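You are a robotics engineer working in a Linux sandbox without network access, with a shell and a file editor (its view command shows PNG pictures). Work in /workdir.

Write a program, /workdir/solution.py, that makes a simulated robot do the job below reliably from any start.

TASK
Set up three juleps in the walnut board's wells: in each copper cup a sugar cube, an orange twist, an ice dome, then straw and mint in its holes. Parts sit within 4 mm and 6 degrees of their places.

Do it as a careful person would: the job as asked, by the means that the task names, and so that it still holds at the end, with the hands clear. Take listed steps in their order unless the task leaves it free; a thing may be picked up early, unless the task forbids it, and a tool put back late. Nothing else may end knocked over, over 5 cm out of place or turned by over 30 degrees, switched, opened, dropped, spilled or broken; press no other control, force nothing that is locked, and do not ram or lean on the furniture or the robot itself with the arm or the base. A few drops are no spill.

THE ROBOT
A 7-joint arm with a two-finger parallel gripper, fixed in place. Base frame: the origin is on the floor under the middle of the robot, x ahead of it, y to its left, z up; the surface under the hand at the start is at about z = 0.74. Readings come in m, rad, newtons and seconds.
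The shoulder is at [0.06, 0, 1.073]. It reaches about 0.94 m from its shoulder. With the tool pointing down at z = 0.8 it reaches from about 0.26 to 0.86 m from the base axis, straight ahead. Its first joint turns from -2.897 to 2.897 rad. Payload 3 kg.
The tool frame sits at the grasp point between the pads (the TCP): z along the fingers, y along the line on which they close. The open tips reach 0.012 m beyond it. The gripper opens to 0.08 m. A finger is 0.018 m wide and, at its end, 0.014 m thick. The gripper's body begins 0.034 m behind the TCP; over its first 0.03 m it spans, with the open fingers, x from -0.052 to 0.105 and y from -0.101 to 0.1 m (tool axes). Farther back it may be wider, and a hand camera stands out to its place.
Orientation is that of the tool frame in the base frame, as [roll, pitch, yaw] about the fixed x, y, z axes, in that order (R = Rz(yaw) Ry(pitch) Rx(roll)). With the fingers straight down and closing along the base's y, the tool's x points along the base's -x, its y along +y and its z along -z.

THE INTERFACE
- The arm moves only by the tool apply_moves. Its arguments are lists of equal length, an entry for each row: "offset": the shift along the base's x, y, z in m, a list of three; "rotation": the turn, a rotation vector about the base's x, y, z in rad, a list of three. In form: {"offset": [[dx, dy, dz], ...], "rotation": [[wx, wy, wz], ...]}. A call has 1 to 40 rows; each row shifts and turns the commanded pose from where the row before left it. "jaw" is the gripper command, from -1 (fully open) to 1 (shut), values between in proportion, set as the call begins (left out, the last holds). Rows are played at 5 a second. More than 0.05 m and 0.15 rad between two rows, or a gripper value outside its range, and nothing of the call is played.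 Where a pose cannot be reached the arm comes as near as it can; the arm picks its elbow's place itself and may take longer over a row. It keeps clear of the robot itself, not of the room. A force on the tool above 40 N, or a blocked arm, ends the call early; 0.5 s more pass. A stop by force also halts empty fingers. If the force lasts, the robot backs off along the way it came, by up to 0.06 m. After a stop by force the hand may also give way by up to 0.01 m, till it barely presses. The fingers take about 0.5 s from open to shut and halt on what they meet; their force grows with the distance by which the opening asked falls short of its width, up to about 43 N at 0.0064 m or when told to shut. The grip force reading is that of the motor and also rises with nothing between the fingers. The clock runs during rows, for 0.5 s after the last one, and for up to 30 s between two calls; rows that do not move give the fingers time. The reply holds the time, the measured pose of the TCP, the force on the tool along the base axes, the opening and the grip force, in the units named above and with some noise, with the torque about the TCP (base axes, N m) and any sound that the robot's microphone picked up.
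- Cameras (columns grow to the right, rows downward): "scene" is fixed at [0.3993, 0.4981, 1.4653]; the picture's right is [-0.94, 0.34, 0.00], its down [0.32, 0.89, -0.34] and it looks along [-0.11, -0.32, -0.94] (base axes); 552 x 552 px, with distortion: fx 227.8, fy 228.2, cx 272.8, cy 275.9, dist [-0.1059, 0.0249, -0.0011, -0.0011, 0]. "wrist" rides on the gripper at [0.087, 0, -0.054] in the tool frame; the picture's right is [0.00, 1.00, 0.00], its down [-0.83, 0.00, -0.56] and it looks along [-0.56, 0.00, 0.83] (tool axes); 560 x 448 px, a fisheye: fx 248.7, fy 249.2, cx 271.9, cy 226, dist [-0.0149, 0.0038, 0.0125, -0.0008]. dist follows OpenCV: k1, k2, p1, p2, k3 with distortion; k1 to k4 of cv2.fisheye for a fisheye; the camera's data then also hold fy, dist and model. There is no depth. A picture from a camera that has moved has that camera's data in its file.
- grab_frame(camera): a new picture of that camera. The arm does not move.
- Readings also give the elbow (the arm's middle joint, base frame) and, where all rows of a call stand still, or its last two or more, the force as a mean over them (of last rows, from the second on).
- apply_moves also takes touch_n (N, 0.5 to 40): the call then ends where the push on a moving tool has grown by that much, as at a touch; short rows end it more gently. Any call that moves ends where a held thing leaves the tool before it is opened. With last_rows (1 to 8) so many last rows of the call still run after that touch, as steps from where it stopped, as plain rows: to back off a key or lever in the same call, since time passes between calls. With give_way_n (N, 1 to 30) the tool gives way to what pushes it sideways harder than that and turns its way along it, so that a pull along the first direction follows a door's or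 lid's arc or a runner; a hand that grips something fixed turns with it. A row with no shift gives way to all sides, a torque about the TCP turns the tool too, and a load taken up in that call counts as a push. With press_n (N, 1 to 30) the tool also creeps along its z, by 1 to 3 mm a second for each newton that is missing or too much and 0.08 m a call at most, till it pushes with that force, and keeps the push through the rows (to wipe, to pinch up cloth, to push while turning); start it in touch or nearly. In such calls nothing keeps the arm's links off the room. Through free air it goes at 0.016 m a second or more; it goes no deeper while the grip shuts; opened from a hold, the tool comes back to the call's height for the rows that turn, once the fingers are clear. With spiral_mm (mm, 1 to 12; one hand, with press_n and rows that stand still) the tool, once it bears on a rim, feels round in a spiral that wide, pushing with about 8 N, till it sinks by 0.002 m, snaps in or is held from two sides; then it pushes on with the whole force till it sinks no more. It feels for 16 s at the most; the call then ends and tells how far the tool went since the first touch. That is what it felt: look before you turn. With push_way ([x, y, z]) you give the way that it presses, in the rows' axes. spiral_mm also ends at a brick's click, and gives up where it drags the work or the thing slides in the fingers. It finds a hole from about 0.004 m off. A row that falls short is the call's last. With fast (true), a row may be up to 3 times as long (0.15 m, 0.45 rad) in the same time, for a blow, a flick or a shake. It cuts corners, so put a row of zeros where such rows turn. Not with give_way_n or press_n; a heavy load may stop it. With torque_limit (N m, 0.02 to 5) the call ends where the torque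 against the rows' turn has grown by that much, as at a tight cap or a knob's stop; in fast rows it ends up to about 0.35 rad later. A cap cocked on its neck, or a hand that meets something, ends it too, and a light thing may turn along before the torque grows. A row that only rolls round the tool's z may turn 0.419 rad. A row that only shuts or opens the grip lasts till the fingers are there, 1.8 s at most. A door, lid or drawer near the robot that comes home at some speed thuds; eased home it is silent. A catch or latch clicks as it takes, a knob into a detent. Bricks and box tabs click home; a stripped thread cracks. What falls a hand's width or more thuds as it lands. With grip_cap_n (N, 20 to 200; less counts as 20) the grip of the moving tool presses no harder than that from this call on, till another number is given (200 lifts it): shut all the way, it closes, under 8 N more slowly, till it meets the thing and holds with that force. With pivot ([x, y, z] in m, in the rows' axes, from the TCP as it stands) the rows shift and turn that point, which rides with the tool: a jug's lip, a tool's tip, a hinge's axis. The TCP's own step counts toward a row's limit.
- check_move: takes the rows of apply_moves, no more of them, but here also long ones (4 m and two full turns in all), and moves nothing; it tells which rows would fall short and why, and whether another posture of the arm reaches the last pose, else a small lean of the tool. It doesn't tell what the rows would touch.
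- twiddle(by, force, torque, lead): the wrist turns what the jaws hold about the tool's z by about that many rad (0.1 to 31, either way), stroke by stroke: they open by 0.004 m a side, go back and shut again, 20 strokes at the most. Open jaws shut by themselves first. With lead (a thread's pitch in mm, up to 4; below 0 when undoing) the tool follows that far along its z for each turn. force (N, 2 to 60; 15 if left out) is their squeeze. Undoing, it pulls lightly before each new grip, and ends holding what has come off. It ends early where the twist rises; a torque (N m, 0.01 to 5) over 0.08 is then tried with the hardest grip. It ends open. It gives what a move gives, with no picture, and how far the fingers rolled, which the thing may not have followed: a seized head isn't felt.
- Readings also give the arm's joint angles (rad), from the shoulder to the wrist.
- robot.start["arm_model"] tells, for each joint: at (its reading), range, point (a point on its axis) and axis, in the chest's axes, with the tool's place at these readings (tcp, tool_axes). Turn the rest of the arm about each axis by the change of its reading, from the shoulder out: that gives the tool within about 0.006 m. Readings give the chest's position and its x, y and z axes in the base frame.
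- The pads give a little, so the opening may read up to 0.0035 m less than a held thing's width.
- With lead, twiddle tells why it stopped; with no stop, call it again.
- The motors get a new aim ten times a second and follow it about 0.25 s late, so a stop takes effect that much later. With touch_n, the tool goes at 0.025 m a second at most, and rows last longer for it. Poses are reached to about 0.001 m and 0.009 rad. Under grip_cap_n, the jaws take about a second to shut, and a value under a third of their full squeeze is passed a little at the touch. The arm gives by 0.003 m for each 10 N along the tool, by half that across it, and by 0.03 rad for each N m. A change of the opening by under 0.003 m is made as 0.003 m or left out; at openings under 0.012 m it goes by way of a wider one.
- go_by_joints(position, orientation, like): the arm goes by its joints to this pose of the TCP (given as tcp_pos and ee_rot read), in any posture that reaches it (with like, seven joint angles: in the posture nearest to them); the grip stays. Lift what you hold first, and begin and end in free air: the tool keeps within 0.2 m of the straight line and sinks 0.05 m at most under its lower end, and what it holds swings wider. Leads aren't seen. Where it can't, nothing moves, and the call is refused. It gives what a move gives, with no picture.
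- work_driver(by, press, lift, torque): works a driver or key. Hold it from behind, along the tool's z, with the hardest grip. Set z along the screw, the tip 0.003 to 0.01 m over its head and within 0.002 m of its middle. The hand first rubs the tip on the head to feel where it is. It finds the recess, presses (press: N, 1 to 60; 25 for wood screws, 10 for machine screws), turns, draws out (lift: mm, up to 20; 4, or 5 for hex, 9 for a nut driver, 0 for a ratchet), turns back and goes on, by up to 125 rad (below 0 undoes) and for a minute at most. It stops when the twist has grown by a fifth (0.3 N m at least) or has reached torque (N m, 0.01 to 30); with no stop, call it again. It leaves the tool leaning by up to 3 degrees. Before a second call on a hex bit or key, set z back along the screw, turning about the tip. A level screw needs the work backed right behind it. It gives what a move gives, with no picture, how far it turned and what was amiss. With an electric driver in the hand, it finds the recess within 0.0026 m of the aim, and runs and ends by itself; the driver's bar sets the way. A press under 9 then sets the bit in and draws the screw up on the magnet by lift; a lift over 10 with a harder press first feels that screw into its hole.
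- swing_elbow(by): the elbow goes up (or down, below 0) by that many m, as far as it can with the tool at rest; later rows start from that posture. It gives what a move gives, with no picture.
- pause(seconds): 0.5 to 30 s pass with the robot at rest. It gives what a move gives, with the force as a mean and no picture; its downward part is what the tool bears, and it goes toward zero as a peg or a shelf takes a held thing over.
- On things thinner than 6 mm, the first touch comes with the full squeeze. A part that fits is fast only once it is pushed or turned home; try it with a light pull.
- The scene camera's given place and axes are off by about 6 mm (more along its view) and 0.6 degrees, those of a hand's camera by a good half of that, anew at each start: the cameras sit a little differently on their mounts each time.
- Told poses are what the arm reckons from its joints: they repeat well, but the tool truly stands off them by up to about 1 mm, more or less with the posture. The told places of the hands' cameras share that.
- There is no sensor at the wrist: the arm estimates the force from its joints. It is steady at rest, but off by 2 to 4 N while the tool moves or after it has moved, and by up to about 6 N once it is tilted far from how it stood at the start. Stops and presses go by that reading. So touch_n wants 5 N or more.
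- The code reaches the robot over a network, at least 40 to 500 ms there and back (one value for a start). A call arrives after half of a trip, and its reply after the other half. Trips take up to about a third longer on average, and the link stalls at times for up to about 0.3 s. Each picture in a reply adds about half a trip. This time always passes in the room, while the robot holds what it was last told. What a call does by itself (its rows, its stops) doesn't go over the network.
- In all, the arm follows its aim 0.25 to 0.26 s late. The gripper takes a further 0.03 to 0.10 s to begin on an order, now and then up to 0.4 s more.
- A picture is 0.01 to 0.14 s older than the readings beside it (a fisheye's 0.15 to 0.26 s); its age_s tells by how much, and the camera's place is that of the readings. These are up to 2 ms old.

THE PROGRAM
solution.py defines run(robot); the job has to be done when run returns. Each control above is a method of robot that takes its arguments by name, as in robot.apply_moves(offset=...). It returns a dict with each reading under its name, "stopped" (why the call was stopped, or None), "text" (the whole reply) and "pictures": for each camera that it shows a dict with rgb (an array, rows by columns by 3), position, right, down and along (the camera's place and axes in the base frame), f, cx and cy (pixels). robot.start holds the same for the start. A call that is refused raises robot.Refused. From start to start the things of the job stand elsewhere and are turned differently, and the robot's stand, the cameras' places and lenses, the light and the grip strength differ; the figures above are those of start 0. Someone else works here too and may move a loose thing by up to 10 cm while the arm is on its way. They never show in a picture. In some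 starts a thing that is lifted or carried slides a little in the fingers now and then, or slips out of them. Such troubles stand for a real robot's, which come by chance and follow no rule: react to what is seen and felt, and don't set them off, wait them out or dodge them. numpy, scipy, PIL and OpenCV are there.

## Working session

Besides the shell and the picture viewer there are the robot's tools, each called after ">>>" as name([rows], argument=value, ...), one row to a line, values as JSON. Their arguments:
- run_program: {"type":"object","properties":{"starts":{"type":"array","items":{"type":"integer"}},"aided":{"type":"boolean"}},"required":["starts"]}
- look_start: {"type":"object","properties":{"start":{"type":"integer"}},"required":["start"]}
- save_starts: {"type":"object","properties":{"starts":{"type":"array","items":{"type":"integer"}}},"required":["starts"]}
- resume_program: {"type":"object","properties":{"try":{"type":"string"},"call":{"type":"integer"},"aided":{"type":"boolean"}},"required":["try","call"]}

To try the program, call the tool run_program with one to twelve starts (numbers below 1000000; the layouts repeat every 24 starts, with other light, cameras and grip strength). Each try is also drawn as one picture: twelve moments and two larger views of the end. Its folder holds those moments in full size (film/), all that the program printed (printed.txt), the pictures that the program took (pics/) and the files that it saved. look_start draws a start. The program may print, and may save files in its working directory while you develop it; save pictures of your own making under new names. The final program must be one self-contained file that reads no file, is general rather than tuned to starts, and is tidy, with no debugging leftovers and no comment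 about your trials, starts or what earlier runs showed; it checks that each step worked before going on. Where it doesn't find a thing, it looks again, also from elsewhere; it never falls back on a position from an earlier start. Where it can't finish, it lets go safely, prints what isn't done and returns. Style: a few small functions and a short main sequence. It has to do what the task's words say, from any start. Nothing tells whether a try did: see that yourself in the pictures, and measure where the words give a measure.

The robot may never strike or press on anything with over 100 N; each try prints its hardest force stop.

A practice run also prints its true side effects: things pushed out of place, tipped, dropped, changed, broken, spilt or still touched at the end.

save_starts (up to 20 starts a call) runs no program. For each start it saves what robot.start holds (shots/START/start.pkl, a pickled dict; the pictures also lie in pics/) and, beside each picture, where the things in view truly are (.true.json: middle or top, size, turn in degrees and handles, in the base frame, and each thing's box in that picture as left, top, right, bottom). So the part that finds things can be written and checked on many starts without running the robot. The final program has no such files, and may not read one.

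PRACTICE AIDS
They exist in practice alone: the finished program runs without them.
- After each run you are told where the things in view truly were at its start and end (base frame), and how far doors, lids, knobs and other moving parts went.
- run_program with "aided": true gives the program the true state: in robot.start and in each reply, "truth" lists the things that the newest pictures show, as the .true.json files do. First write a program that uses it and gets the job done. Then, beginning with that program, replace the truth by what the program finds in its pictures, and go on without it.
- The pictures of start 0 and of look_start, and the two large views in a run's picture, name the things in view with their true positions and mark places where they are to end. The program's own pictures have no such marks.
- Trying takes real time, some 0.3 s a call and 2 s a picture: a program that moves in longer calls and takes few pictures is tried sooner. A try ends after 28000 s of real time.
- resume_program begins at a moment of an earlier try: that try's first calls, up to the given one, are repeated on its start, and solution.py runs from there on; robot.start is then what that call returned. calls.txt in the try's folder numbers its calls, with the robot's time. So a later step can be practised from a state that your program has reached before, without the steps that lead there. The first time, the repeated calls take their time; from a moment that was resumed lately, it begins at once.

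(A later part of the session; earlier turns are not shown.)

```bash
cd /workdir; cat runs/028_start48/log.txt | cut -c1-220
```

```text
 114  103.5 survey mount [ 1.9  1.2 -1.8  4.8  1.1 -1.2] [('cup', 3), ('cube', 3), ('twist', 3), ('dome', 3), ('straw', 3), ('mint', 3)] board -1
 114  103.5 FIT copper cup 2
 114  103.5    plan [257.  393.  787.1] 0.1 tilt 0.00
 114  103.5    plan [ 70.2 504.9 786.5] 0.0 tilt 0.00
 114  103.5    plan [338.2 747.  786.5] 0.1 tilt 0.00
 124  138.1    close true-est [-0.5 -0.3 -1.1] yaw 2 tilt 0
 136  150.1    held put off [0.6 0.  0.8] tilt 0/0 yaw 2 w 57.6 f 16.9 level [-0.4  0. ]
 139  154.4    held put off [0.6 0.2 0.4] tilt 0/0 yaw 2 w 57.6 f 16.7 level [ 1.1 -1.1]
 143  158.1    unsettled put [-0.2 -0.9 -0.5] [ 5.4 -1.2  1.3]
 145  159.0    held put off [ 0.4 -0.4 -0. ] tilt 0/0 yaw 2 w 57.6 f 17.1 level [-4.  -0.2]
 156  169.2    inspect copper cup 2 TRUE vs seat: true-est [-0.5  0.6 -0.5] yaw 2 tilt 0 | seen foot [-0.5  0.6 -0.2] mid [-0.5  0.6 -0.2] yaw 0.6 tilt 0.0 q 0.94
 156  169.2 FIT copper cup 1
 156  169.2    plan [257.  393.  787.1] 0.1 tilt 0.00
 156  169.2    plan [338.2 747.  786.5] 0.1 tilt 0.00
 166  183.0    close true-est [-0.3 -0.2  0.3] yaw 1 tilt 0
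 177  193.4    unsettled take [-0.2 -0.2 -0.2] [-0.4 -0.1  0.2]
 182  198.0    held put off [ 1.2 -0.3 -0.8] tilt 1/0 yaw 1 w 59.2 f 16.4 level [0.4 0.1]
 185  202.8    held put off [ 1.2 -0.2 -0.9] tilt 1/0 yaw 2 w 59.2 f 16.8 level [2.5 0.3]
 191  207.8    unsettled put [-0.3 -0.2  0.7] [-2.5 -0.3 -0.7]
 192  208.8    unsettled put [-0.4 -0.3  0.2] [-2.5 -0.3 -0.7]
 194  209.8    held put off [ 1.2 -0.7 -0.9] tilt 1/0 yaw 2 w 59.2 f 17.1 level [2.5 0.3]
 205  219.0    inspect copper cup 1 TRUE vs seat: true-est [-0.9  0.7 -0.5] yaw 2 tilt 0 | seen foot [-0.6 -0.2 -0.5] mid [-0.6 -0.2 -0.5] yaw 0.6 tilt 0.0 q 0.94
 205  219.0 FIT copper cup 0
 205  219.0    plan [257.  393.  787.1] 0.1 tilt 0.00
 215  229.6    close true-est [ 0.   0.3 -0.9] yaw 1 tilt 0
 229  243.9    held put off [0.2 0.7 0.7] tilt 0/0 yaw 1 w 59.2 f 16.9 level [3.1 1.8]
 232  249.1    held put off [ 0.5 -0.5  0.7] tilt 0/0 yaw 1 w 59.2 f 16.7 level [ 2.5 -2.6]
 237  253.9 STOP put stopped in row 1: the force on the tool changed by as much as was asked; the commanded pose now lies on the row's line, as far along as the tool got [1.0, -0.5, 0.4] [0.2982, 0.5688, 0.8345]
 237  253.9    unsettled put [-0.1 -0.3 -0.6] [-3.9  4.   1.3]
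 239  254.9    held put off [ 0.7 -0.1  0.1] tilt 0/0 yaw 1 w 59.2 f 16.4 level [ 3.9 -4. ]
 250  264.5    inspect copper cup 0 TRUE vs seat: true-est [-0.4  0.8 -0.5] yaw 1 tilt 0 | seen foot [-0.8  0.4 -0.2] mid [-0.8  0.4 -0.2] yaw 0.6 tilt 0.0 q 0.98
 250  264.5 FIT sugar cube 2
 250  264.5    plan [515.1 317.8 750.9] 2.7 tilt 0.00
 250  264.5    plan [584.  381.8 750.9] 4.9 tilt 0.00
 250  264.5    plan [549.6 349.9 750.8] 2.6 tilt 0.00
 260  280.0    close true-est [-0.5  0.5 -0.2] yaw -0 tilt 0
 271  292.1    held put off [ 0.3  0.7 -0.9] tilt 0/0 yaw 0 w 14.4 f 20.3 level [-0.3 -0.3]
 274  295.8    held put off [-0.2  0.3  0.2] tilt 0/0 yaw 1 w 14.4 f 20.2 level [-8.2  0.4]
 280  300.7    unsettled put [ 0.2 -0.1  0.4] [ 0.5  4.7 -2.1]
 306  321.4    unsettled put [ 0.5 -0.5 -0.1] [-6.8  1.8 -4.1]
 308  322.4    held put off [-0.1  1.  -0.2] tilt 0/0 yaw 0 w 14.4 f 20.7 level [ 6.1 -1. ]
 319  330.9    inspect sugar cube 2 TRUE vs seat: true-est [ 1.9 16.2  5.7] yaw -16 tilt 138 | seen None
 319  330.9 FIT sugar cube 1
 319  330.9    plan [515.1 317.8 750.9] 0.0 tilt 0.00
 319  330.9    plan [584.  381.8 750.9] 4.9 tilt 0.00
 329  342.5    close true-est [-0.1  0.4 -0.6] yaw 0 tilt 0
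 340  355.6    held put off [-0.3 -0.1  0.3] tilt 0/0 yaw -1 w 14.4 f 20.6 level [-0.4  0.4]
 343  359.7    held put off [-0.5  0.1 -0.5] tilt 0/0 yaw 0 w 14.4 f 20.8 level [ 2.5 -4. ]
 372  383.0    unsettled put [0.5 0.5 0.5] [1.  3.2 2.7]
 374  383.9    held put off [-0.6  0.2 -0.1] tilt 0/0 yaw -0 w 14.4 f 20.6 level [-1.  -3.2]
 385  392.7    inspect sugar cube 1 TRUE vs seat: true-est [13.1 13.7  0. ] yaw -0 tilt 0 | seen None
 385  392.7 FIT sugar cube 0
 385  392.7    plan [584.  381.8 750.9] 4.9 tilt 0.00
 395  404.6    close true-est [-0.   0.5 -0.3] yaw -0 tilt 0
 406  418.1    unsettled take [-0.3  0.4 -0.1] [ 5.3  0.9 -4.9]
 411  422.5    held put off [-0.5  0.5 -0.5] tilt 0/0 yaw 0 w 14.4 f 16.6 level [-1.9 -3. ]
 414  427.0    held put off [-0.2  0.4  0.1] tilt 0/0 yaw 0 w 14.4 f 16.6 level [-2.4  1.9]
 444  451.1    unsettled put [-0.1 -0.2  0.1] [1.8 0.4 2.9]
 446  452.1    held put off [ 0.5  0.6 -0.3] tilt 0/0 yaw 1 w 14.4 f 16.6 level [-1.8 -0.4]
 457  460.8    inspect sugar cube 0 TRUE vs seat: true-est [-0.7  3.3 -0.3] yaw -0 tilt 0 | seen None
 457  460.8 FIT orange twist 2
 457  460.8    plan [546.2 284.4 751. ] 3.0 tilt 0.00
 457  460.8    plan [581.1 316.4 751. ] 3.0 tilt 0.00
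 457  460.8    plan [615.5 348.7 751. ] 3.0 tilt 0.00
 467  472.9    close true-est [-0.2 -0.1  0. ] yaw 1 tilt 0
 478  484.6    unsettled take [-0.5  0.2 -0.9] [ 0.5 -4.1  5.1]
 483  489.4    held put off [ 2.  -0.2 -0.4] tilt 0/0 yaw 0 w 14.0 f 18.5 level [ 5.9 -6.4]
 486  493.3    held put off [ 1.5  0.5 -0.5] tilt 1/0 yaw -0 w 14.0 f 18.9 level [3.3 3.8]
 492  498.2    unsettled put [-0.5  0.6 -0.3] [-2.5 -4.6 -1.7]
 518  518.7    unsettled put [-0.1  0.1 -0. ] [ 3.9 -1.2  1.3]
 520  519.7    held put off [ 1.9 -0.1 -0.2] tilt 0/0 yaw -0 w 14.0 f 18.8 level [-3.9  1.2]
 531  528.4    inspect orange twist 2 TRUE vs seat: true-est [  4.7 -12.7   5.2] yaw -6 tilt 90 | seen None
 531  528.4 FIT orange twist 1
 531  528.4    plan [581.1 316.4 751. ] 3.0 tilt 0.00
 531  528.4    plan [615.5 348.7 751. ] 3.0 tilt 0.00
 541  537.2    close true-est [ 2.  -1.6  0. ] yaw 179 tilt 0
 553  554.4    held put off [ 2.6 -0.1 -0.2] tilt 0/0 yaw -180 w 14.0 f 18.5 level [ 1.1 -1.1]
 556  561.8    held put off [ 4.  -0.3 -0.5] tilt 0/0 yaw 180 w 14.0 f 18.6 level [2.5 0.3]
 562  566.6    unsettled put [ 0.1  0.4 -0.1] [ 2.5  7.5 -8.7]
 580  580.7    held put off [3.5 0.  0.3] tilt 0/0 yaw 180 w 14.0 f 19.1 level [ 1.1 -1.1]
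 591  589.5    inspect orange twist 1 TRUE vs seat: true-est [-1.1  2.8 15.5] yaw -168 tilt 60 | seen None
 591  589.5 FIT orange twist 0
 591  589.5    plan [615.5 348.7 751. ] 2.8 tilt 0.00
 601  598.6    close true-est [0.1 0.2 0. ] yaw -2 tilt 0
 612  611.1    unsettled take [ 1.7 -0.5  2.1] [ 7.2 -3.2 -2.1]
 617  615.8    held put off [ 2.2  0.2 -0.1] tilt 0/1 yaw -0 w 14.0 f 18.9 level [-5.4  6.9]
 620  620.5    held put off [ 2.1  0.5 -0.2] tilt 0/0 yaw 0 w 14.0 f 18.9 level [1.7 3.9]
 626  625.3    unsettled put [-0.2  0.4 -0.2] [-1.7 -3.9 -2.7]
 646  640.6    held put off [ 3.   0.  -0.2] tilt 0/0 yaw -0 w 14.0 f 18.9 level [ 0.4 -0.4]
 657  649.2    inspect orange twist 0 TRUE vs seat: true-est [0.1 0.3 0.2] yaw 4 tilt 0 | seen None
 657  649.2 FIT ice dome 2
 657  649.2    plan [515.6 509.6 783.6] 0.2 tilt 0.00
 657  649.2    plan [389.2 632.2 783.6] 0.5 tilt 0.15
 657  649.2    plan [452.4 570.9 783.5] 0.7 tilt 0.00
 667  659.4    close true-est [-63.4  61.7   0.3] yaw 0 tilt 0
 678  671.1    unsettled take [ 0.3 -0.4 -0.2] [-4.4  5.3  0.9]
 683  675.7    held put off [77.  43.7 49. ] tilt 0/0 yaw 1 w 57.2 f 20.3 level [ 3.5 -0.9]
 686  679.0    held put off [  7.  132.8 121.6] tilt 0/0 yaw 1 w 57.2 f 20.8 level [ 3.5 -1. ]
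 690  684.0    unsettled put [-0.2  0.2 -0.7] [-3.5  1.  -2.1]
 692  685.0    held put off [  5.2 131.2  61.1] tilt 0/0 yaw 2 w 57.2 f 20.5 level [ 3.5 -1. ]
 703  695.4    inspect ice dome 2 TRUE vs seat: true-est [ 30.4 127.9 -52.8] yaw 2 tilt 0 | seen foot [ 0.3  0.3 -0.1] mid [ 0.3  0.3 -0.1] yaw 0.2 tilt 0.0 q 1.00
 703  695.4 FIT ice dome 1
 703  695.4    plan [389.2 632.2 783.6] 0.5 tilt 0.15
 703  695.4    plan [452.4 570.9 783.5] 0.6 tilt 0.00
 713  711.2    close true-est [-0.4  0.1  0.8] yaw 0 tilt 0
 726  725.1    held put off [-0.4 -0.1 -0.8] tilt 0/0 yaw 0 w 57.2 f 20.3 level [-0.9 -3.4]
 729  728.7    held put off [-0.  -0.4 -1. ] tilt 0/0 yaw 1 w 57.2 f 20.5 level [ 1.9 -4.2]
 735  733.6    unsettled put [-0.6 -0.2 -0.1] [ 1.  -4.   0.6]
 736  736.1    unsettled put [-0.1  0.1 -0.1] [-0.9  8.  -0. ]
 738  737.3    held put off [-0.6 -0.5 -0.7] tilt 0/0 yaw -0 w 57.2 f 20.5 level [ 0.8 -8. ]
 749  747.9    inspect ice dome 1 TRUE vs seat: true-est [-0.3 -0.6  0.5] yaw -0 tilt 0 | seen foot [ 0.3 -0.2  0.4] mid [ 0.3 -0.2  0.4] yaw -0.0 tilt 0.0 q 1.00
 749  747.9 FIT ice dome 0
 749  747.9    plan [452.4 570.9 783.5] 0.4 tilt 0.00
 759  757.1    close true-est [-0.5  0.4  0.4] yaw 0 tilt 0
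 770  768.5    unsettled take [0.3 0.1 0.2] [ 1.5 -2.   3.2]
 775  773.5    held put off [ 0.4 -0.9  0.9] tilt 0/0 yaw 15 w 55.6 f 21.5 level [ 1.5 -6.2]
 778  777.3    held put off [-0.3  0.1  0.3] tilt 0/0 yaw 15 w 55.6 f 21.1 level [-0.2 -0.6]
 784  782.2    unsettled put [ 0.  -0.5 -0.1] [-0.1 -0.4 -1.9]
 785  784.6    unsettled put [ 0.5 -0.   0.5] [-0.1 -0.4 -3.9]
 787  785.6    held put off [ 0.  -1.   0.4] tilt 0/0 yaw 16 w 55.6 f 21.8 level [0.1 0.4]
 798  796.0    inspect ice dome 0 TRUE vs seat: true-est [-1.2 -0.   0.2] yaw 16 tilt 0 | seen foot [ 0.  -0.  -0.2] mid [ 0.  -0.  -0.2] yaw 15.4 tilt 0.0 q 1.00
 798  796.0 FIT straw 2
 798  796.0    plan [626.4 494.6 808.2] 0.0 tilt 0.00
 798  796.0    plan [702.7 429.7 808.2] 0.0 tilt 0.00
 798  796.0    plan [664.4 462.4 808.2] 0.0 tilt 0.00
 817  822.0 PRINT a straw has been moved
 817  822.0    plan [664.4 462.4 808.2] 0.0 tilt 0.00
 817  822.0    plan [701.7 429.7 808.2] 0.0 tilt 0.00
 836  840.4 PRINT a straw has been moved
 836  840.4    plan [626.  495.  808.2] 0.0 tilt 0.00
 836  840.4    plan [701.3 429.5 808.2] 0.0 tilt 0.00
 836  840.4    plan [664.3 462.2 808.2] 0.0 tilt 0.00
 846  851.6    close true-est [ 0.2  0.2 -0.2] yaw 5 tilt 0
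 857  863.5    unsettled take [ 0.2  0.  -0.1] [-5.  -0.9 -1.6]
 859  865.8 PRINT the fingers missed a straw
 859  865.8    plan [625.8 494.8 808.2] 0.0 tilt 0.00
 859  865.8    plan [701.3 429.5 808.2] 0.0 tilt 0.00
 859  865.8    plan [664.3 462.2 808.2] 0.0 tilt 0.00
 869  877.7    close true-est [-1.6  0.   0.8] yaw 5 tilt 0
 880  889.7    unsettled take [ 0.2  0.1 -0.3] [-2.6  7.9  1.6]
 885  894.3    held put off [1.9 1.  0.3] tilt 0/1 yaw -6 w 6.8 f 2.3 level [ 0.6 14.9]
 888  898.4    held put off [2.4 0.1 0.2] tilt 0/0 yaw -6 w 6.8 f 1.6 level [4.6 2.3]
 894  903.2    unsettled put [-0.3 -0.3  0.3] [ 3.5 -4.4  0.4]
 895  904.6 STOP put stopped in row 1: the force on the tool changed by as much as was asked; the commanded pose now lies on the row's line, as far along as the tool got [0.3, -0.8, -0.1] [0.4319, 0.4349, 0.9857]
 895  904.6    unsettled put [ -0.7  -0.4 -53.5] [ 3.5 -4.4  0.4]
 897  905.6    held put off [ 0.3  0.  -6.3] tilt 3/0 yaw -6 w 6.8 f 2.3 level [-3.5  4.4]
 912  926.3    inspect straw 2 TRUE vs seat: true-est [  -0.8  109.8 -121.9] yaw -7 tilt 100 | seen None
 912  926.3 FIT mint stalk 2
 912  926.3    plan [463.3 690.2 749.6] inf 
 912  926.3    plan [387.2 175.1 746.8] 1.8 tilt 1.10
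 912  926.3    plan [749.5 498.8 749. ] inf 
 923  945.4    close true-est [-0.3  0.3 -0.1] yaw -0 tilt 83
 936  958.2    held put off [ 0.6  0.1 -0.8] tilt 83/83 yaw -1 w 29.6 f 17.9 level 
 940  970.0    held put off [-0.5 -0.1 -0.6] tilt 0/0 yaw -0 w 29.6 f 17.9 level [-5.   0.1]
 946  974.9    unsettled put [ 0.6  0.6 -0.3] [0.9 1.9 0. ]
 947  976.6    unsettled put [ 0.4  0.9 -0.3] [ 1.3  2.  -0.9]
 949  977.5    held put off [-0.3 -0.9 -0.4] tilt 0/0 yaw -0 w 29.6 f 18.0 level [-0.9 -1.9]
 964 1004.1    inspect mint stalk 2 TRUE vs seat: true-est [-1.2 -5.   0.1] yaw 0 tilt 7 | seen foot [-2.2  1.5  0. ] mid [ 3.6 -4.  -0.5] yaw 0.4 tilt 7.4 q 0.99
 976 1023.7    held stand_up off [ 0.2  0.5 -0.5] tilt 7/7 yaw -0 w 29.2 f 17.8 level [129.7   1.7]
 983 1030.1    unsettled stand_up [-0.3 -0.2 -0.6] [ 0.4 -6.1 -3.7]
 986 1032.0    held stand_up off [ 0.6  0.5 -0.4] tilt 0/0 yaw -1 w 29.2 f 17.9 level [0.3 5.4]
1001 1052.7    inspect mint stalk 2 TRUE vs seat: true-est [ 3.8 -1.   0.1] yaw -1 tilt 6 | seen foot [-2.2 -2.2  0. ] mid [ 3.8  2.5 -0.5] yaw 0.5 tilt 7.0 q 1.00
1014 1073.4    held stand_up off [ 1.2  0.3 -0.4] tilt 7/7 yaw -1 w 29.2 f 18.0 level [ 16.7 121.3]
1021 1079.4    held stand_up off [ 1.7  0.3 -0.7] tilt 0/0 yaw -1 w 29.2 f 18.3 level [0.4 2.6]
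1036 1100.2    inspect mint stalk 2 TRUE vs seat: true-est [-0.2 -5.   0.1] yaw -2 tilt 7 | seen foot [-2.   2.2  0. ] mid [ 3.9 -3.4 -0.5] yaw 0.4 tilt 7.5 q 1.00
1048 1120.2    unsettled stand_up/take [-0.3 -0.1 -0.2] [-2.7 -4.   4.3]
1052 1123.5    held stand_up off [ 0.5 -0.7 -0.6] tilt 7/8 yaw -3 w 29.2 f 17.7 level [131.6   2.4]
1058 1128.7    held stand_up off [ 1.1  0.4 -0.1] tilt 1/0 yaw -2 w 29.2 f 17.3 level [0.9 0. ]
1073 1149.3    inspect mint stalk 2 TRUE vs seat: true-est [ 3.8 -1.   0.1] yaw -3 tilt 5 | seen foot [-2.3 -0.1  0. ] mid [ 3.9  2.  -0.3] yaw 0.5 tilt 6.0 q 1.00
1087 1171.2    held stand_up off [ 0.5 -0.4 -0.4] tilt 6/6 yaw -4 w 28.8 f 18.0 level [46.2 94.3]
1094 1177.7    unsettled stand_up [-0.7  0.2 -0.2] [-1.8 -6.9 -2.3]
1097 1179.5    held stand_up off [0.7 0.5 0.2] tilt 0/0 yaw -4 w 28.8 f 17.3 level [0.4 5.5]
1099 1182.2 FIT straw 1
1099 1182.2    plan [701.3 429.5 808.2] 0.0 tilt 0.00
1099 1182.2    plan [664.3 462.2 808.2] 0.0 tilt 0.00
1109 1193.8    close true-est [-0.4  0.6 -0.2] yaw 5 tilt 0
1118 1207.0 PRINT the fingers missed a straw
1118 1207.0    plan [701.3 429.5 808.2] 0.0 tilt 0.00
1118 1207.0    plan [664.4 462.4 808.2] 0.0 tilt 0.00
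1128 1218.2    close true-est [-0.2  0.6 -0.2] yaw 5 tilt 0
1137 1229.2 PRINT the fingers missed a straw
1137 1229.2    plan [701.3 429.5 808.2] 0.0 tilt 0.00
1137 1229.2    plan [664.2 462.4 808.2] 0.0 tilt 0.00
1147 1240.3    close true-est [ 0.2  0.6 -0.2] yaw 5 tilt 0
1159 1254.4    held put off [-0.2  0.5 -0.4] tilt 0/1 yaw 7 w 6.8 f 1.0 level [-8.6  7.2]
1161 1259.0 PRINT a straw slipped from the fingers
1172 1267.7    plan [701.3 429.5 808.2] 0.0 tilt 0.00
1172 1267.7    plan [663.8 462.4 808.2] 0.0 tilt 0.00
1191 1287.5 PRINT a straw has been moved
1191 1287.5 FIT mint stalk 1
1191 1287.5    plan [463.3 690.2 749.6] inf 
1191 1287.5    plan [749.5 498.8 749. ] inf 
1191 1287.5 PRINT no grasp
1191 1287.5 FIT straw 0
1191 1287.5    plan [702.6 430.  808.2] 0.0 tilt 0.00
1201 1297.4    close true-est [-272.1  113.9  -49.2] yaw -7 tilt 100
1211 1309.6 PRINT the fingers missed a straw
1211 1309.6    plan [702.1 430.1 808.2] 0.0 tilt 0.00
1221 1319.8    close true-est [-272.4  113.5  -49.2] yaw -7 tilt 100
1230 1331.5 PRINT the fingers missed a straw
1230 1331.5    plan [702.4 430.5 808.2] 0.0 tilt 0.00
1240 1341.8    close true-est [-272.5  113.8  -49.2] yaw -7 tilt 100
1251 1353.8    unsettled take [0.3 0.1 0.2] [-6.1 -1.2  1.6]
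1253 1356.8 PRINT the fingers missed a straw
1253 1356.8    plan [702.5 430.2 808.2] 0.0 tilt 0.00
1263 1367.0    close true-est [-272.1  113.3  -49.2] yaw -7 tilt 100
1273 1379.5 PRINT the fingers missed a straw
1273 1379.5 FIT mint stalk 0
1273 1379.5    plan [463.3 690.2 749.6] inf 
1273 1379.5    plan [749.5 498.8 749. ] inf 
1273 1379.5 PRINT no grasp
1276 1385.3 END real 1069
```

```bash
cd /workdir; ls; wc -l src/*.py exp/*.py; cat mk.sh; cat src/a_geom.py src/b_arm.py
```

```text
base.py
cam.py
data
dev.py
exp
mk.sh
old
pics
runs
shots
solution.py
src
start0
survey_prog.py
t1.py
t10.py
t11.py
t12.py
t13.py
t14.py
t15.py
t2.py
t3.py
t4.py
t5.py
t6.py
t7.py
t8.py
t9.py
tools_show.py
toy
v
vv.py
vw.py
  170 src/a_geom.py
  103 src/b_arm.py
  138 src/c_pic.py
   89 src/d_cal.py
  190 src/e_find.py
  188 src/f_stick.py
  125 src/g_room.py
   99 src/h_plan.py
  103 src/i_hand.py
  242 src/j_job.py
   30 exp/common.py
   62 exp/e1.py
   11 exp/e2.py
   29 exp/e3.py
   18 exp/e4.py
   19 exp/e5.py
   46 exp/e6.py
   13 exp/e7.py
   77 exp/log.py
   15 exp/m1.py
   23 exp/m2.py
   21 exp/m3.py
   22 exp/s1.py
   62 exp/x.py
 1895 total
#!/bin/bash
# usage: mk.sh extra.py  -> solution.py = src/* + extra
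cat src/*.py "$@" > solution.py
"""Sets up three juleps in the walnut board's wells, as the recipe card shows them.

The hand camera surveys the counter and finds the parts. Each part is then looked at closely, gripped in
a way that keeps the hand clear at both ends, put in its place and checked there.
"""
from collections import namedtuple
from itertools import product

import cv2
import numpy as np
from scipy import ndimage
from scipy.optimize import least_squares
from scipy.spatial.transform import Rotation

UP = np.array([0.0, 0.0, 1.0])
TOOL_DOWN = np.diag([-1.0, 1.0, -1.0])
LENS = np.array([0.087, 0.0, -0.054])      # the hand camera's nominal place in the tool frame
PAD = (0.009, 0.0092, 0.0094)              # a finger pad's half width, thickness and reach beyond the TCP
FINGERTIP = 0.012

COUNTER = 0.74
FLOOR = 0.004                              # the thickness of a cup's floor, of the dish and of the ice pan
BOARD_SIZE = (0.135, 0.0475, 0.022)        # half length, half width, height
WELL_PITCH, WELL_RADIUS, WELL_DEPTH = 0.088, 0.0264, 0.010
CUP_HEIGHT, CUP_MOUTH = 0.095, 0.0282
HOLE_HEIGHT, HOLE_DEPTH, HOLE_OFFSET, HOLE_RADIUS = 0.078, 0.056, 0.0125, 0.0041
CUBE_SIDE, TWIST_TOP = 0.015, 0.0115
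STICK, CROWN = 0.1245, 0.110               # the length of a straw or stalk; where a stalk's leaves sit
STRAW_RADIUS, STEM_RADIUS = 0.0035, 0.0022

# outline: (height, radius) pairs. seat: where its foot belongs, in the frame of what carries it.
# grip: the height at which it is held. tilts: of the tool against its axis, the best first.
# sides: from how many sides it can be gripped. turns: in how many positions round its axis it looks the same.
# width: between the pads. pinch: the opening asked to hold it. opening: to reach round it.
Kind = namedtuple("Kind", "name outline seat grip tilts sides turns width pinch opening")
ROUND = 24
BOARD = Kind("walnut board", None, None, None, None, 0, 2, None, None, None)
CUP = Kind("copper cup", ((0, 0.026), (CUP_HEIGHT, 0.030)), (0, 0, BOARD_SIZE[2] - WELL_DEPTH),
           0.082, (0, 0.2, -0.2, 0.4, -0.4, 0.6), ROUND, ROUND, 0.059, 0.054, 0.072)
CUBE = Kind("sugar cube", ((0, 0.0105), (CUBE_SIDE, 0.0105)), (0, -0.009, FLOOR),
            0.017, (0,), 4, 4, 0.0144, 0.011, 0.024)
TWIST = Kind("orange twist", ((0, 0.012), (0.014, 0.012)), (0, 0.0095, FLOOR),
             0.0145, (0,), 2, 1, 0.0144, 0.011, 0.023)
DOME = Kind("ice dome", ((0, 0.023), (0.05, 0.026), (0.052, 0.029), (0.066, 0.026), (0.076, 0.016), (0.08, 0.003)),
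            (0, 0, 0.045), 0.056, (0, 0.15, -0.15, 0.3, -0.3), ROUND, 2, 0.0575, 0.052, 0.068)
STRAW = Kind("straw", ((0, STRAW_RADIUS), (STICK, STRAW_RADIUS)), (HOLE_OFFSET, 0, HOLE_HEIGHT - HOLE_DEPTH),
             0.113, (0, 0.2, -0.15, 0.4, 0.6), ROUND, ROUND, 0.007, 0.0064, 0.018)
MINT = Kind("mint stalk", ((0, STEM_RADIUS), (0.098, STEM_RADIUS), (0.104, 0.013), (CROWN, 0.0165), (0.118, 0.013),
                           (STICK, 0.003)), (-HOLE_OFFSET, 0, HOLE_HEIGHT - HOLE_DEPTH),
            CROWN, (0, 0.3, 0.75, 0.9, 0.62, 1.1, 1.3, 1.45), ROUND, ROUND, 0.030, 0.026, 0.042)
KINDS = (BOARD, CUP, CUBE, TWIST, DOME, STRAW, MINT)


# ------------------------------------------------------------------ geometry

def unit(v):
    v = np.asarray(v, float)
    return v / (np.linalg.norm(v, axis=-1, keepdims=True) + 1e-12)


def turn(vector):
    return cv2.Rodrigues(np.asarray(vector, float))[0]


def turn_vector(matrix):
    return Rotation.from_matrix(matrix).as_rotvec()


def wrap(angle, period=2 * np.pi):
    return (angle + period / 2) % period - period / 2


def heading(angle):
    return np.array([np.cos(angle), np.sin(angle), 0.0])


def bearing(v):
    return np.arctan2(v[1], v[0])


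def at_height(p, z):
    return np.array([p[0], p[1], z])


def apart(a, b):
    """Distance between two places, seen from above."""
    return np.hypot(a[0] - b[0], a[1] - b[1])


def facing(yaw, tilt=0.0):
    """Tool axes with the fingers down, the camera looking along yaw, and the fingers tilted that way."""
    return turn(yaw * UP) @ turn([0.0, -tilt, 0.0]) @ TOOL_DOWN


def swing(a, b):
    """The shortest rotation vector that turns direction a into direction b."""
    axis = np.cross(a, b)
    return unit(axis) * np.arctan2(np.linalg.norm(axis), np.dot(a, b))


def ramp(x, low, high):
    """Goes from 0 at low to 1 at high."""
    return np.clip((x - low) / (high - low), 0.0, 1.0)


def circle(count):
    """Level directions all round."""
    angles = np.arange(count) * 2 * np.pi / count
    return np.c_[np.cos(angles), np.sin(angles), np.zeros(count)]


def ring_round(way, radius):
    """Eight offsets round a direction."""
    return radius * circle(8) @ turn(swing(UP, way)).T


def box_skin(low, high, step):
    """Points on the faces of a box."""
    axes = [np.linspace(a, b, int(abs(b - a) / step) + 2) for a, b in zip(low, high)]
    points = np.stack(np.meshgrid(*axes), -1).reshape(-1, 3)
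    return points[((points == low) | (points == high)).any(1)]


class Pose(namedtuple("Pose", "p R")):
    """A place and three axes. pose @ other chains poses, pose(points) carries points out of its frame."""

    def __matmul__(self, other):
        return Pose(self.p + self.R @ other.p, self.R @ other.R)

    def __call__(self, points):
        return self.p + np.asarray(points) @ self.R.T

    def inverse(self):
        return Pose(-self.p @ self.R, self.R.T)

    def shifted(self, by):
        return Pose(self.p + by, self.R)

    def backed(self, by):
        return self.shifted(-by * self.R[:, 2])

    def spun(self, angle):
        return Pose(self.p, self.R @ turn(angle * UP))


class Part:
    """A thing of the job. Its frame sits under its middle, z along its axis, x to the right once it is in place."""

    def __init__(self, kind, foot, yaw=0.0, way=UP, quality=1.0):
        self.kind, self.quality = kind, quality
        self.pose = Pose(np.array(foot, float), turn(swing(UP, way)) @ turn(yaw * UP))

    foot = property(lambda self: self.pose.p)
    way = property(lambda self: self.pose.R[:, 2])
    yaw = property(lambda self: bearing(self.pose.R[:, 0]))
    middle = property(lambda self: self.pose(UP * (self.kind.outline[-1][0] / 2 if self.kind.outline else 0.0)))

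    def face(self, yaw):
        """Of the positions in which it looks the same, takes the one nearest to yaw."""
        self.pose = self.pose.spun(yaw + wrap(self.yaw - yaw, 2 * np.pi / self.kind.turns) - self.yaw)
        return self


def skin(kind, step=0.0015):
    """Points on the surface of a thing, in its own frame."""
    if kind is BOARD:
        return box_skin([-BOARD_SIZE[0], -BOARD_SIZE[1], BOARD_SIZE[2]], BOARD_SIZE, step)
    corners = np.array([(0.0, 0.0), *kind.outline, (kind.outline[-1][0], 0.0)])
    rings = np.vstack([np.linspace(a, b, int(np.linalg.norm(b - a) / step) + 2) for a, b in zip(corners, corners[1:])])
    return np.vstack([height * UP + radius * circle(int(2 * np.pi * radius / step) + 3) for height, radius in rings])


# ------------------------------------------------------------------ the arm

class Kinematics:
    """The arm's joints, to tell beforehand which poses it can reach."""

    def __init__(self, start):
        model = start["arm_model"]
        chest = np.array(start["chest position"])
        self.zero = np.array(model["at"])
        self.limits = np.array(model["range"])
        self.points = np.array(model["point"]) + chest
        self.axes = unit(model["axis"])
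        self.tcp = np.array(model["tcp"]) + chest
        self.tool = Rotation.from_euler("xyz", start["ee_rot"]).as_matrix()
        self.shoulder = self.points[0]

    def forward(self, q):
        R, t, points, axes = np.eye(3), np.zeros(3), [], []
        for point, axis, angle in zip(self.points, self.axes, q - self.zero):
            points.append(R @ point + t)
            axes.append(R @ axis)
            R = R @ turn(axis * angle)
            t = points[-1] - R @ point
        return R @ self.tcp + t, R @ self.tool, np.array(points), np.array(axes)

    def azimuth(self, p):
        return bearing(p - self.shoulder)

    def split(self, pose):
        """A tool orientation as its lean from straight down and a yaw within the last joint's range."""
        lean = swing(-UP, pose.R[:, 2])
        yaw = bearing(-(turn(-lean) @ pose.R)[:, 0])
        middle = self.azimuth(pose.p) - self.limits[6].mean()
        return lean, middle + wrap(yaw - middle)

    def solve(self, pose, margin=0.1):
        """Elbow-up joint angles for a pose, or None where it lies out of easy reach."""
        low, high = self.limits[:, 0] + margin, self.limits[:, 1] - margin
        low[3] = 0.62
        low[2], high[2] = -0.8, 0.8
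        azimuth = self.azimuth(pose.p)
        q = np.array([azimuth, 0.4, 0.0, 1.9, 0.0, 0.8, azimuth - self.split(pose)[1]])
        for _ in range(60):
            q = np.clip(q, low, high)
            here, axes_now, points, axes = self.forward(q)
            error = np.r_[pose.p - here, 0.3 * turn_vector(pose.R @ axes_now.T)]
            if np.linalg.norm(error) < 5e-4:
                return q
            J = np.vstack([np.cross(axes, here - points).T, 0.3 * axes.T])
            step = J.T @ np.linalg.solve(J @ J.T + 2e-4 * np.eye(6), error)
            J[:, ((q <= low) & (step < 0)) | ((q >= high) & (step > 0))] = 0.0
            step = J.T @ np.linalg.solve(J @ J.T + 2e-4 * np.eye(6), error)
            q = q + step * min(1.0, 0.4 / (np.abs(step).max() + 1e-9))
        return None


class Arm:
    """Moves the tool to absolute poses and keeps the newest readings."""

    def __init__(self, robot):
        self.robot = robot
        self.joints = Kinematics(robot.start)
        self.read(robot.start)
        self.aim = self.pose

    def read(self, reply):
        self.pose = Pose(np.array(reply["tcp_pos"]), Rotation.from_euler("xyz", reply["ee_rot"]).as_matrix())
        self.width, self.squeeze = reply["grip_width"], reply["finger_force"]

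    def steps(self, start, end, stride):
        """Poses from start to end, near enough to each other to be rows."""
        (lean0, yaw0), (lean1, yaw1) = self.joints.split(start), self.joints.split(end)
        angle = np.linalg.norm(lean1 - lean0) + abs(yaw1 - yaw0)
        count = int(np.ceil(max(np.linalg.norm(end.p - start.p) / stride, angle / 0.14, 1)))
        return [Pose(start.p + (end.p - start.p) * s,
                     turn(lean0 + (lean1 - lean0) * s) @ facing(yaw0 + (yaw1 - yaw0) * s))
                for s in np.arange(1, count + 1) / count]

    def move(self, *poses, stride=0.04, **options):
        """Goes through the poses; tells whether the last one was reached."""
        path = [self.aim]
        for pose in poses:
            path += self.steps(path[-1], pose, stride)
        for first in range(0, len(path) - 1, 40):
            part = path[first:first + 41]
            reply = self.robot.apply_moves(
                offset=[(b.p - a.p).tolist() for a, b in zip(part, part[1:])],
                rotation=[turn_vector(b.R @ a.R.T).tolist() for a, b in zip(part, part[1:])], **options)
            self.read(reply)
            self.aim = part[-1]
            if reply["stopped"] or np.linalg.norm(self.pose.p - self.aim.p) > 0.008:
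                self.aim = self.pose
                return False
        return True

    def feel(self, *poses):
        """Goes slowly through the poses; tells whether it got there without touching anything."""
        return self.move(*poses, touch_n=6)

    def open(self, width):
        self.move(self.aim, self.aim, jaw=float(np.clip(1 - width / 0.04, -1, 1)), grip_cap_n=20)
```

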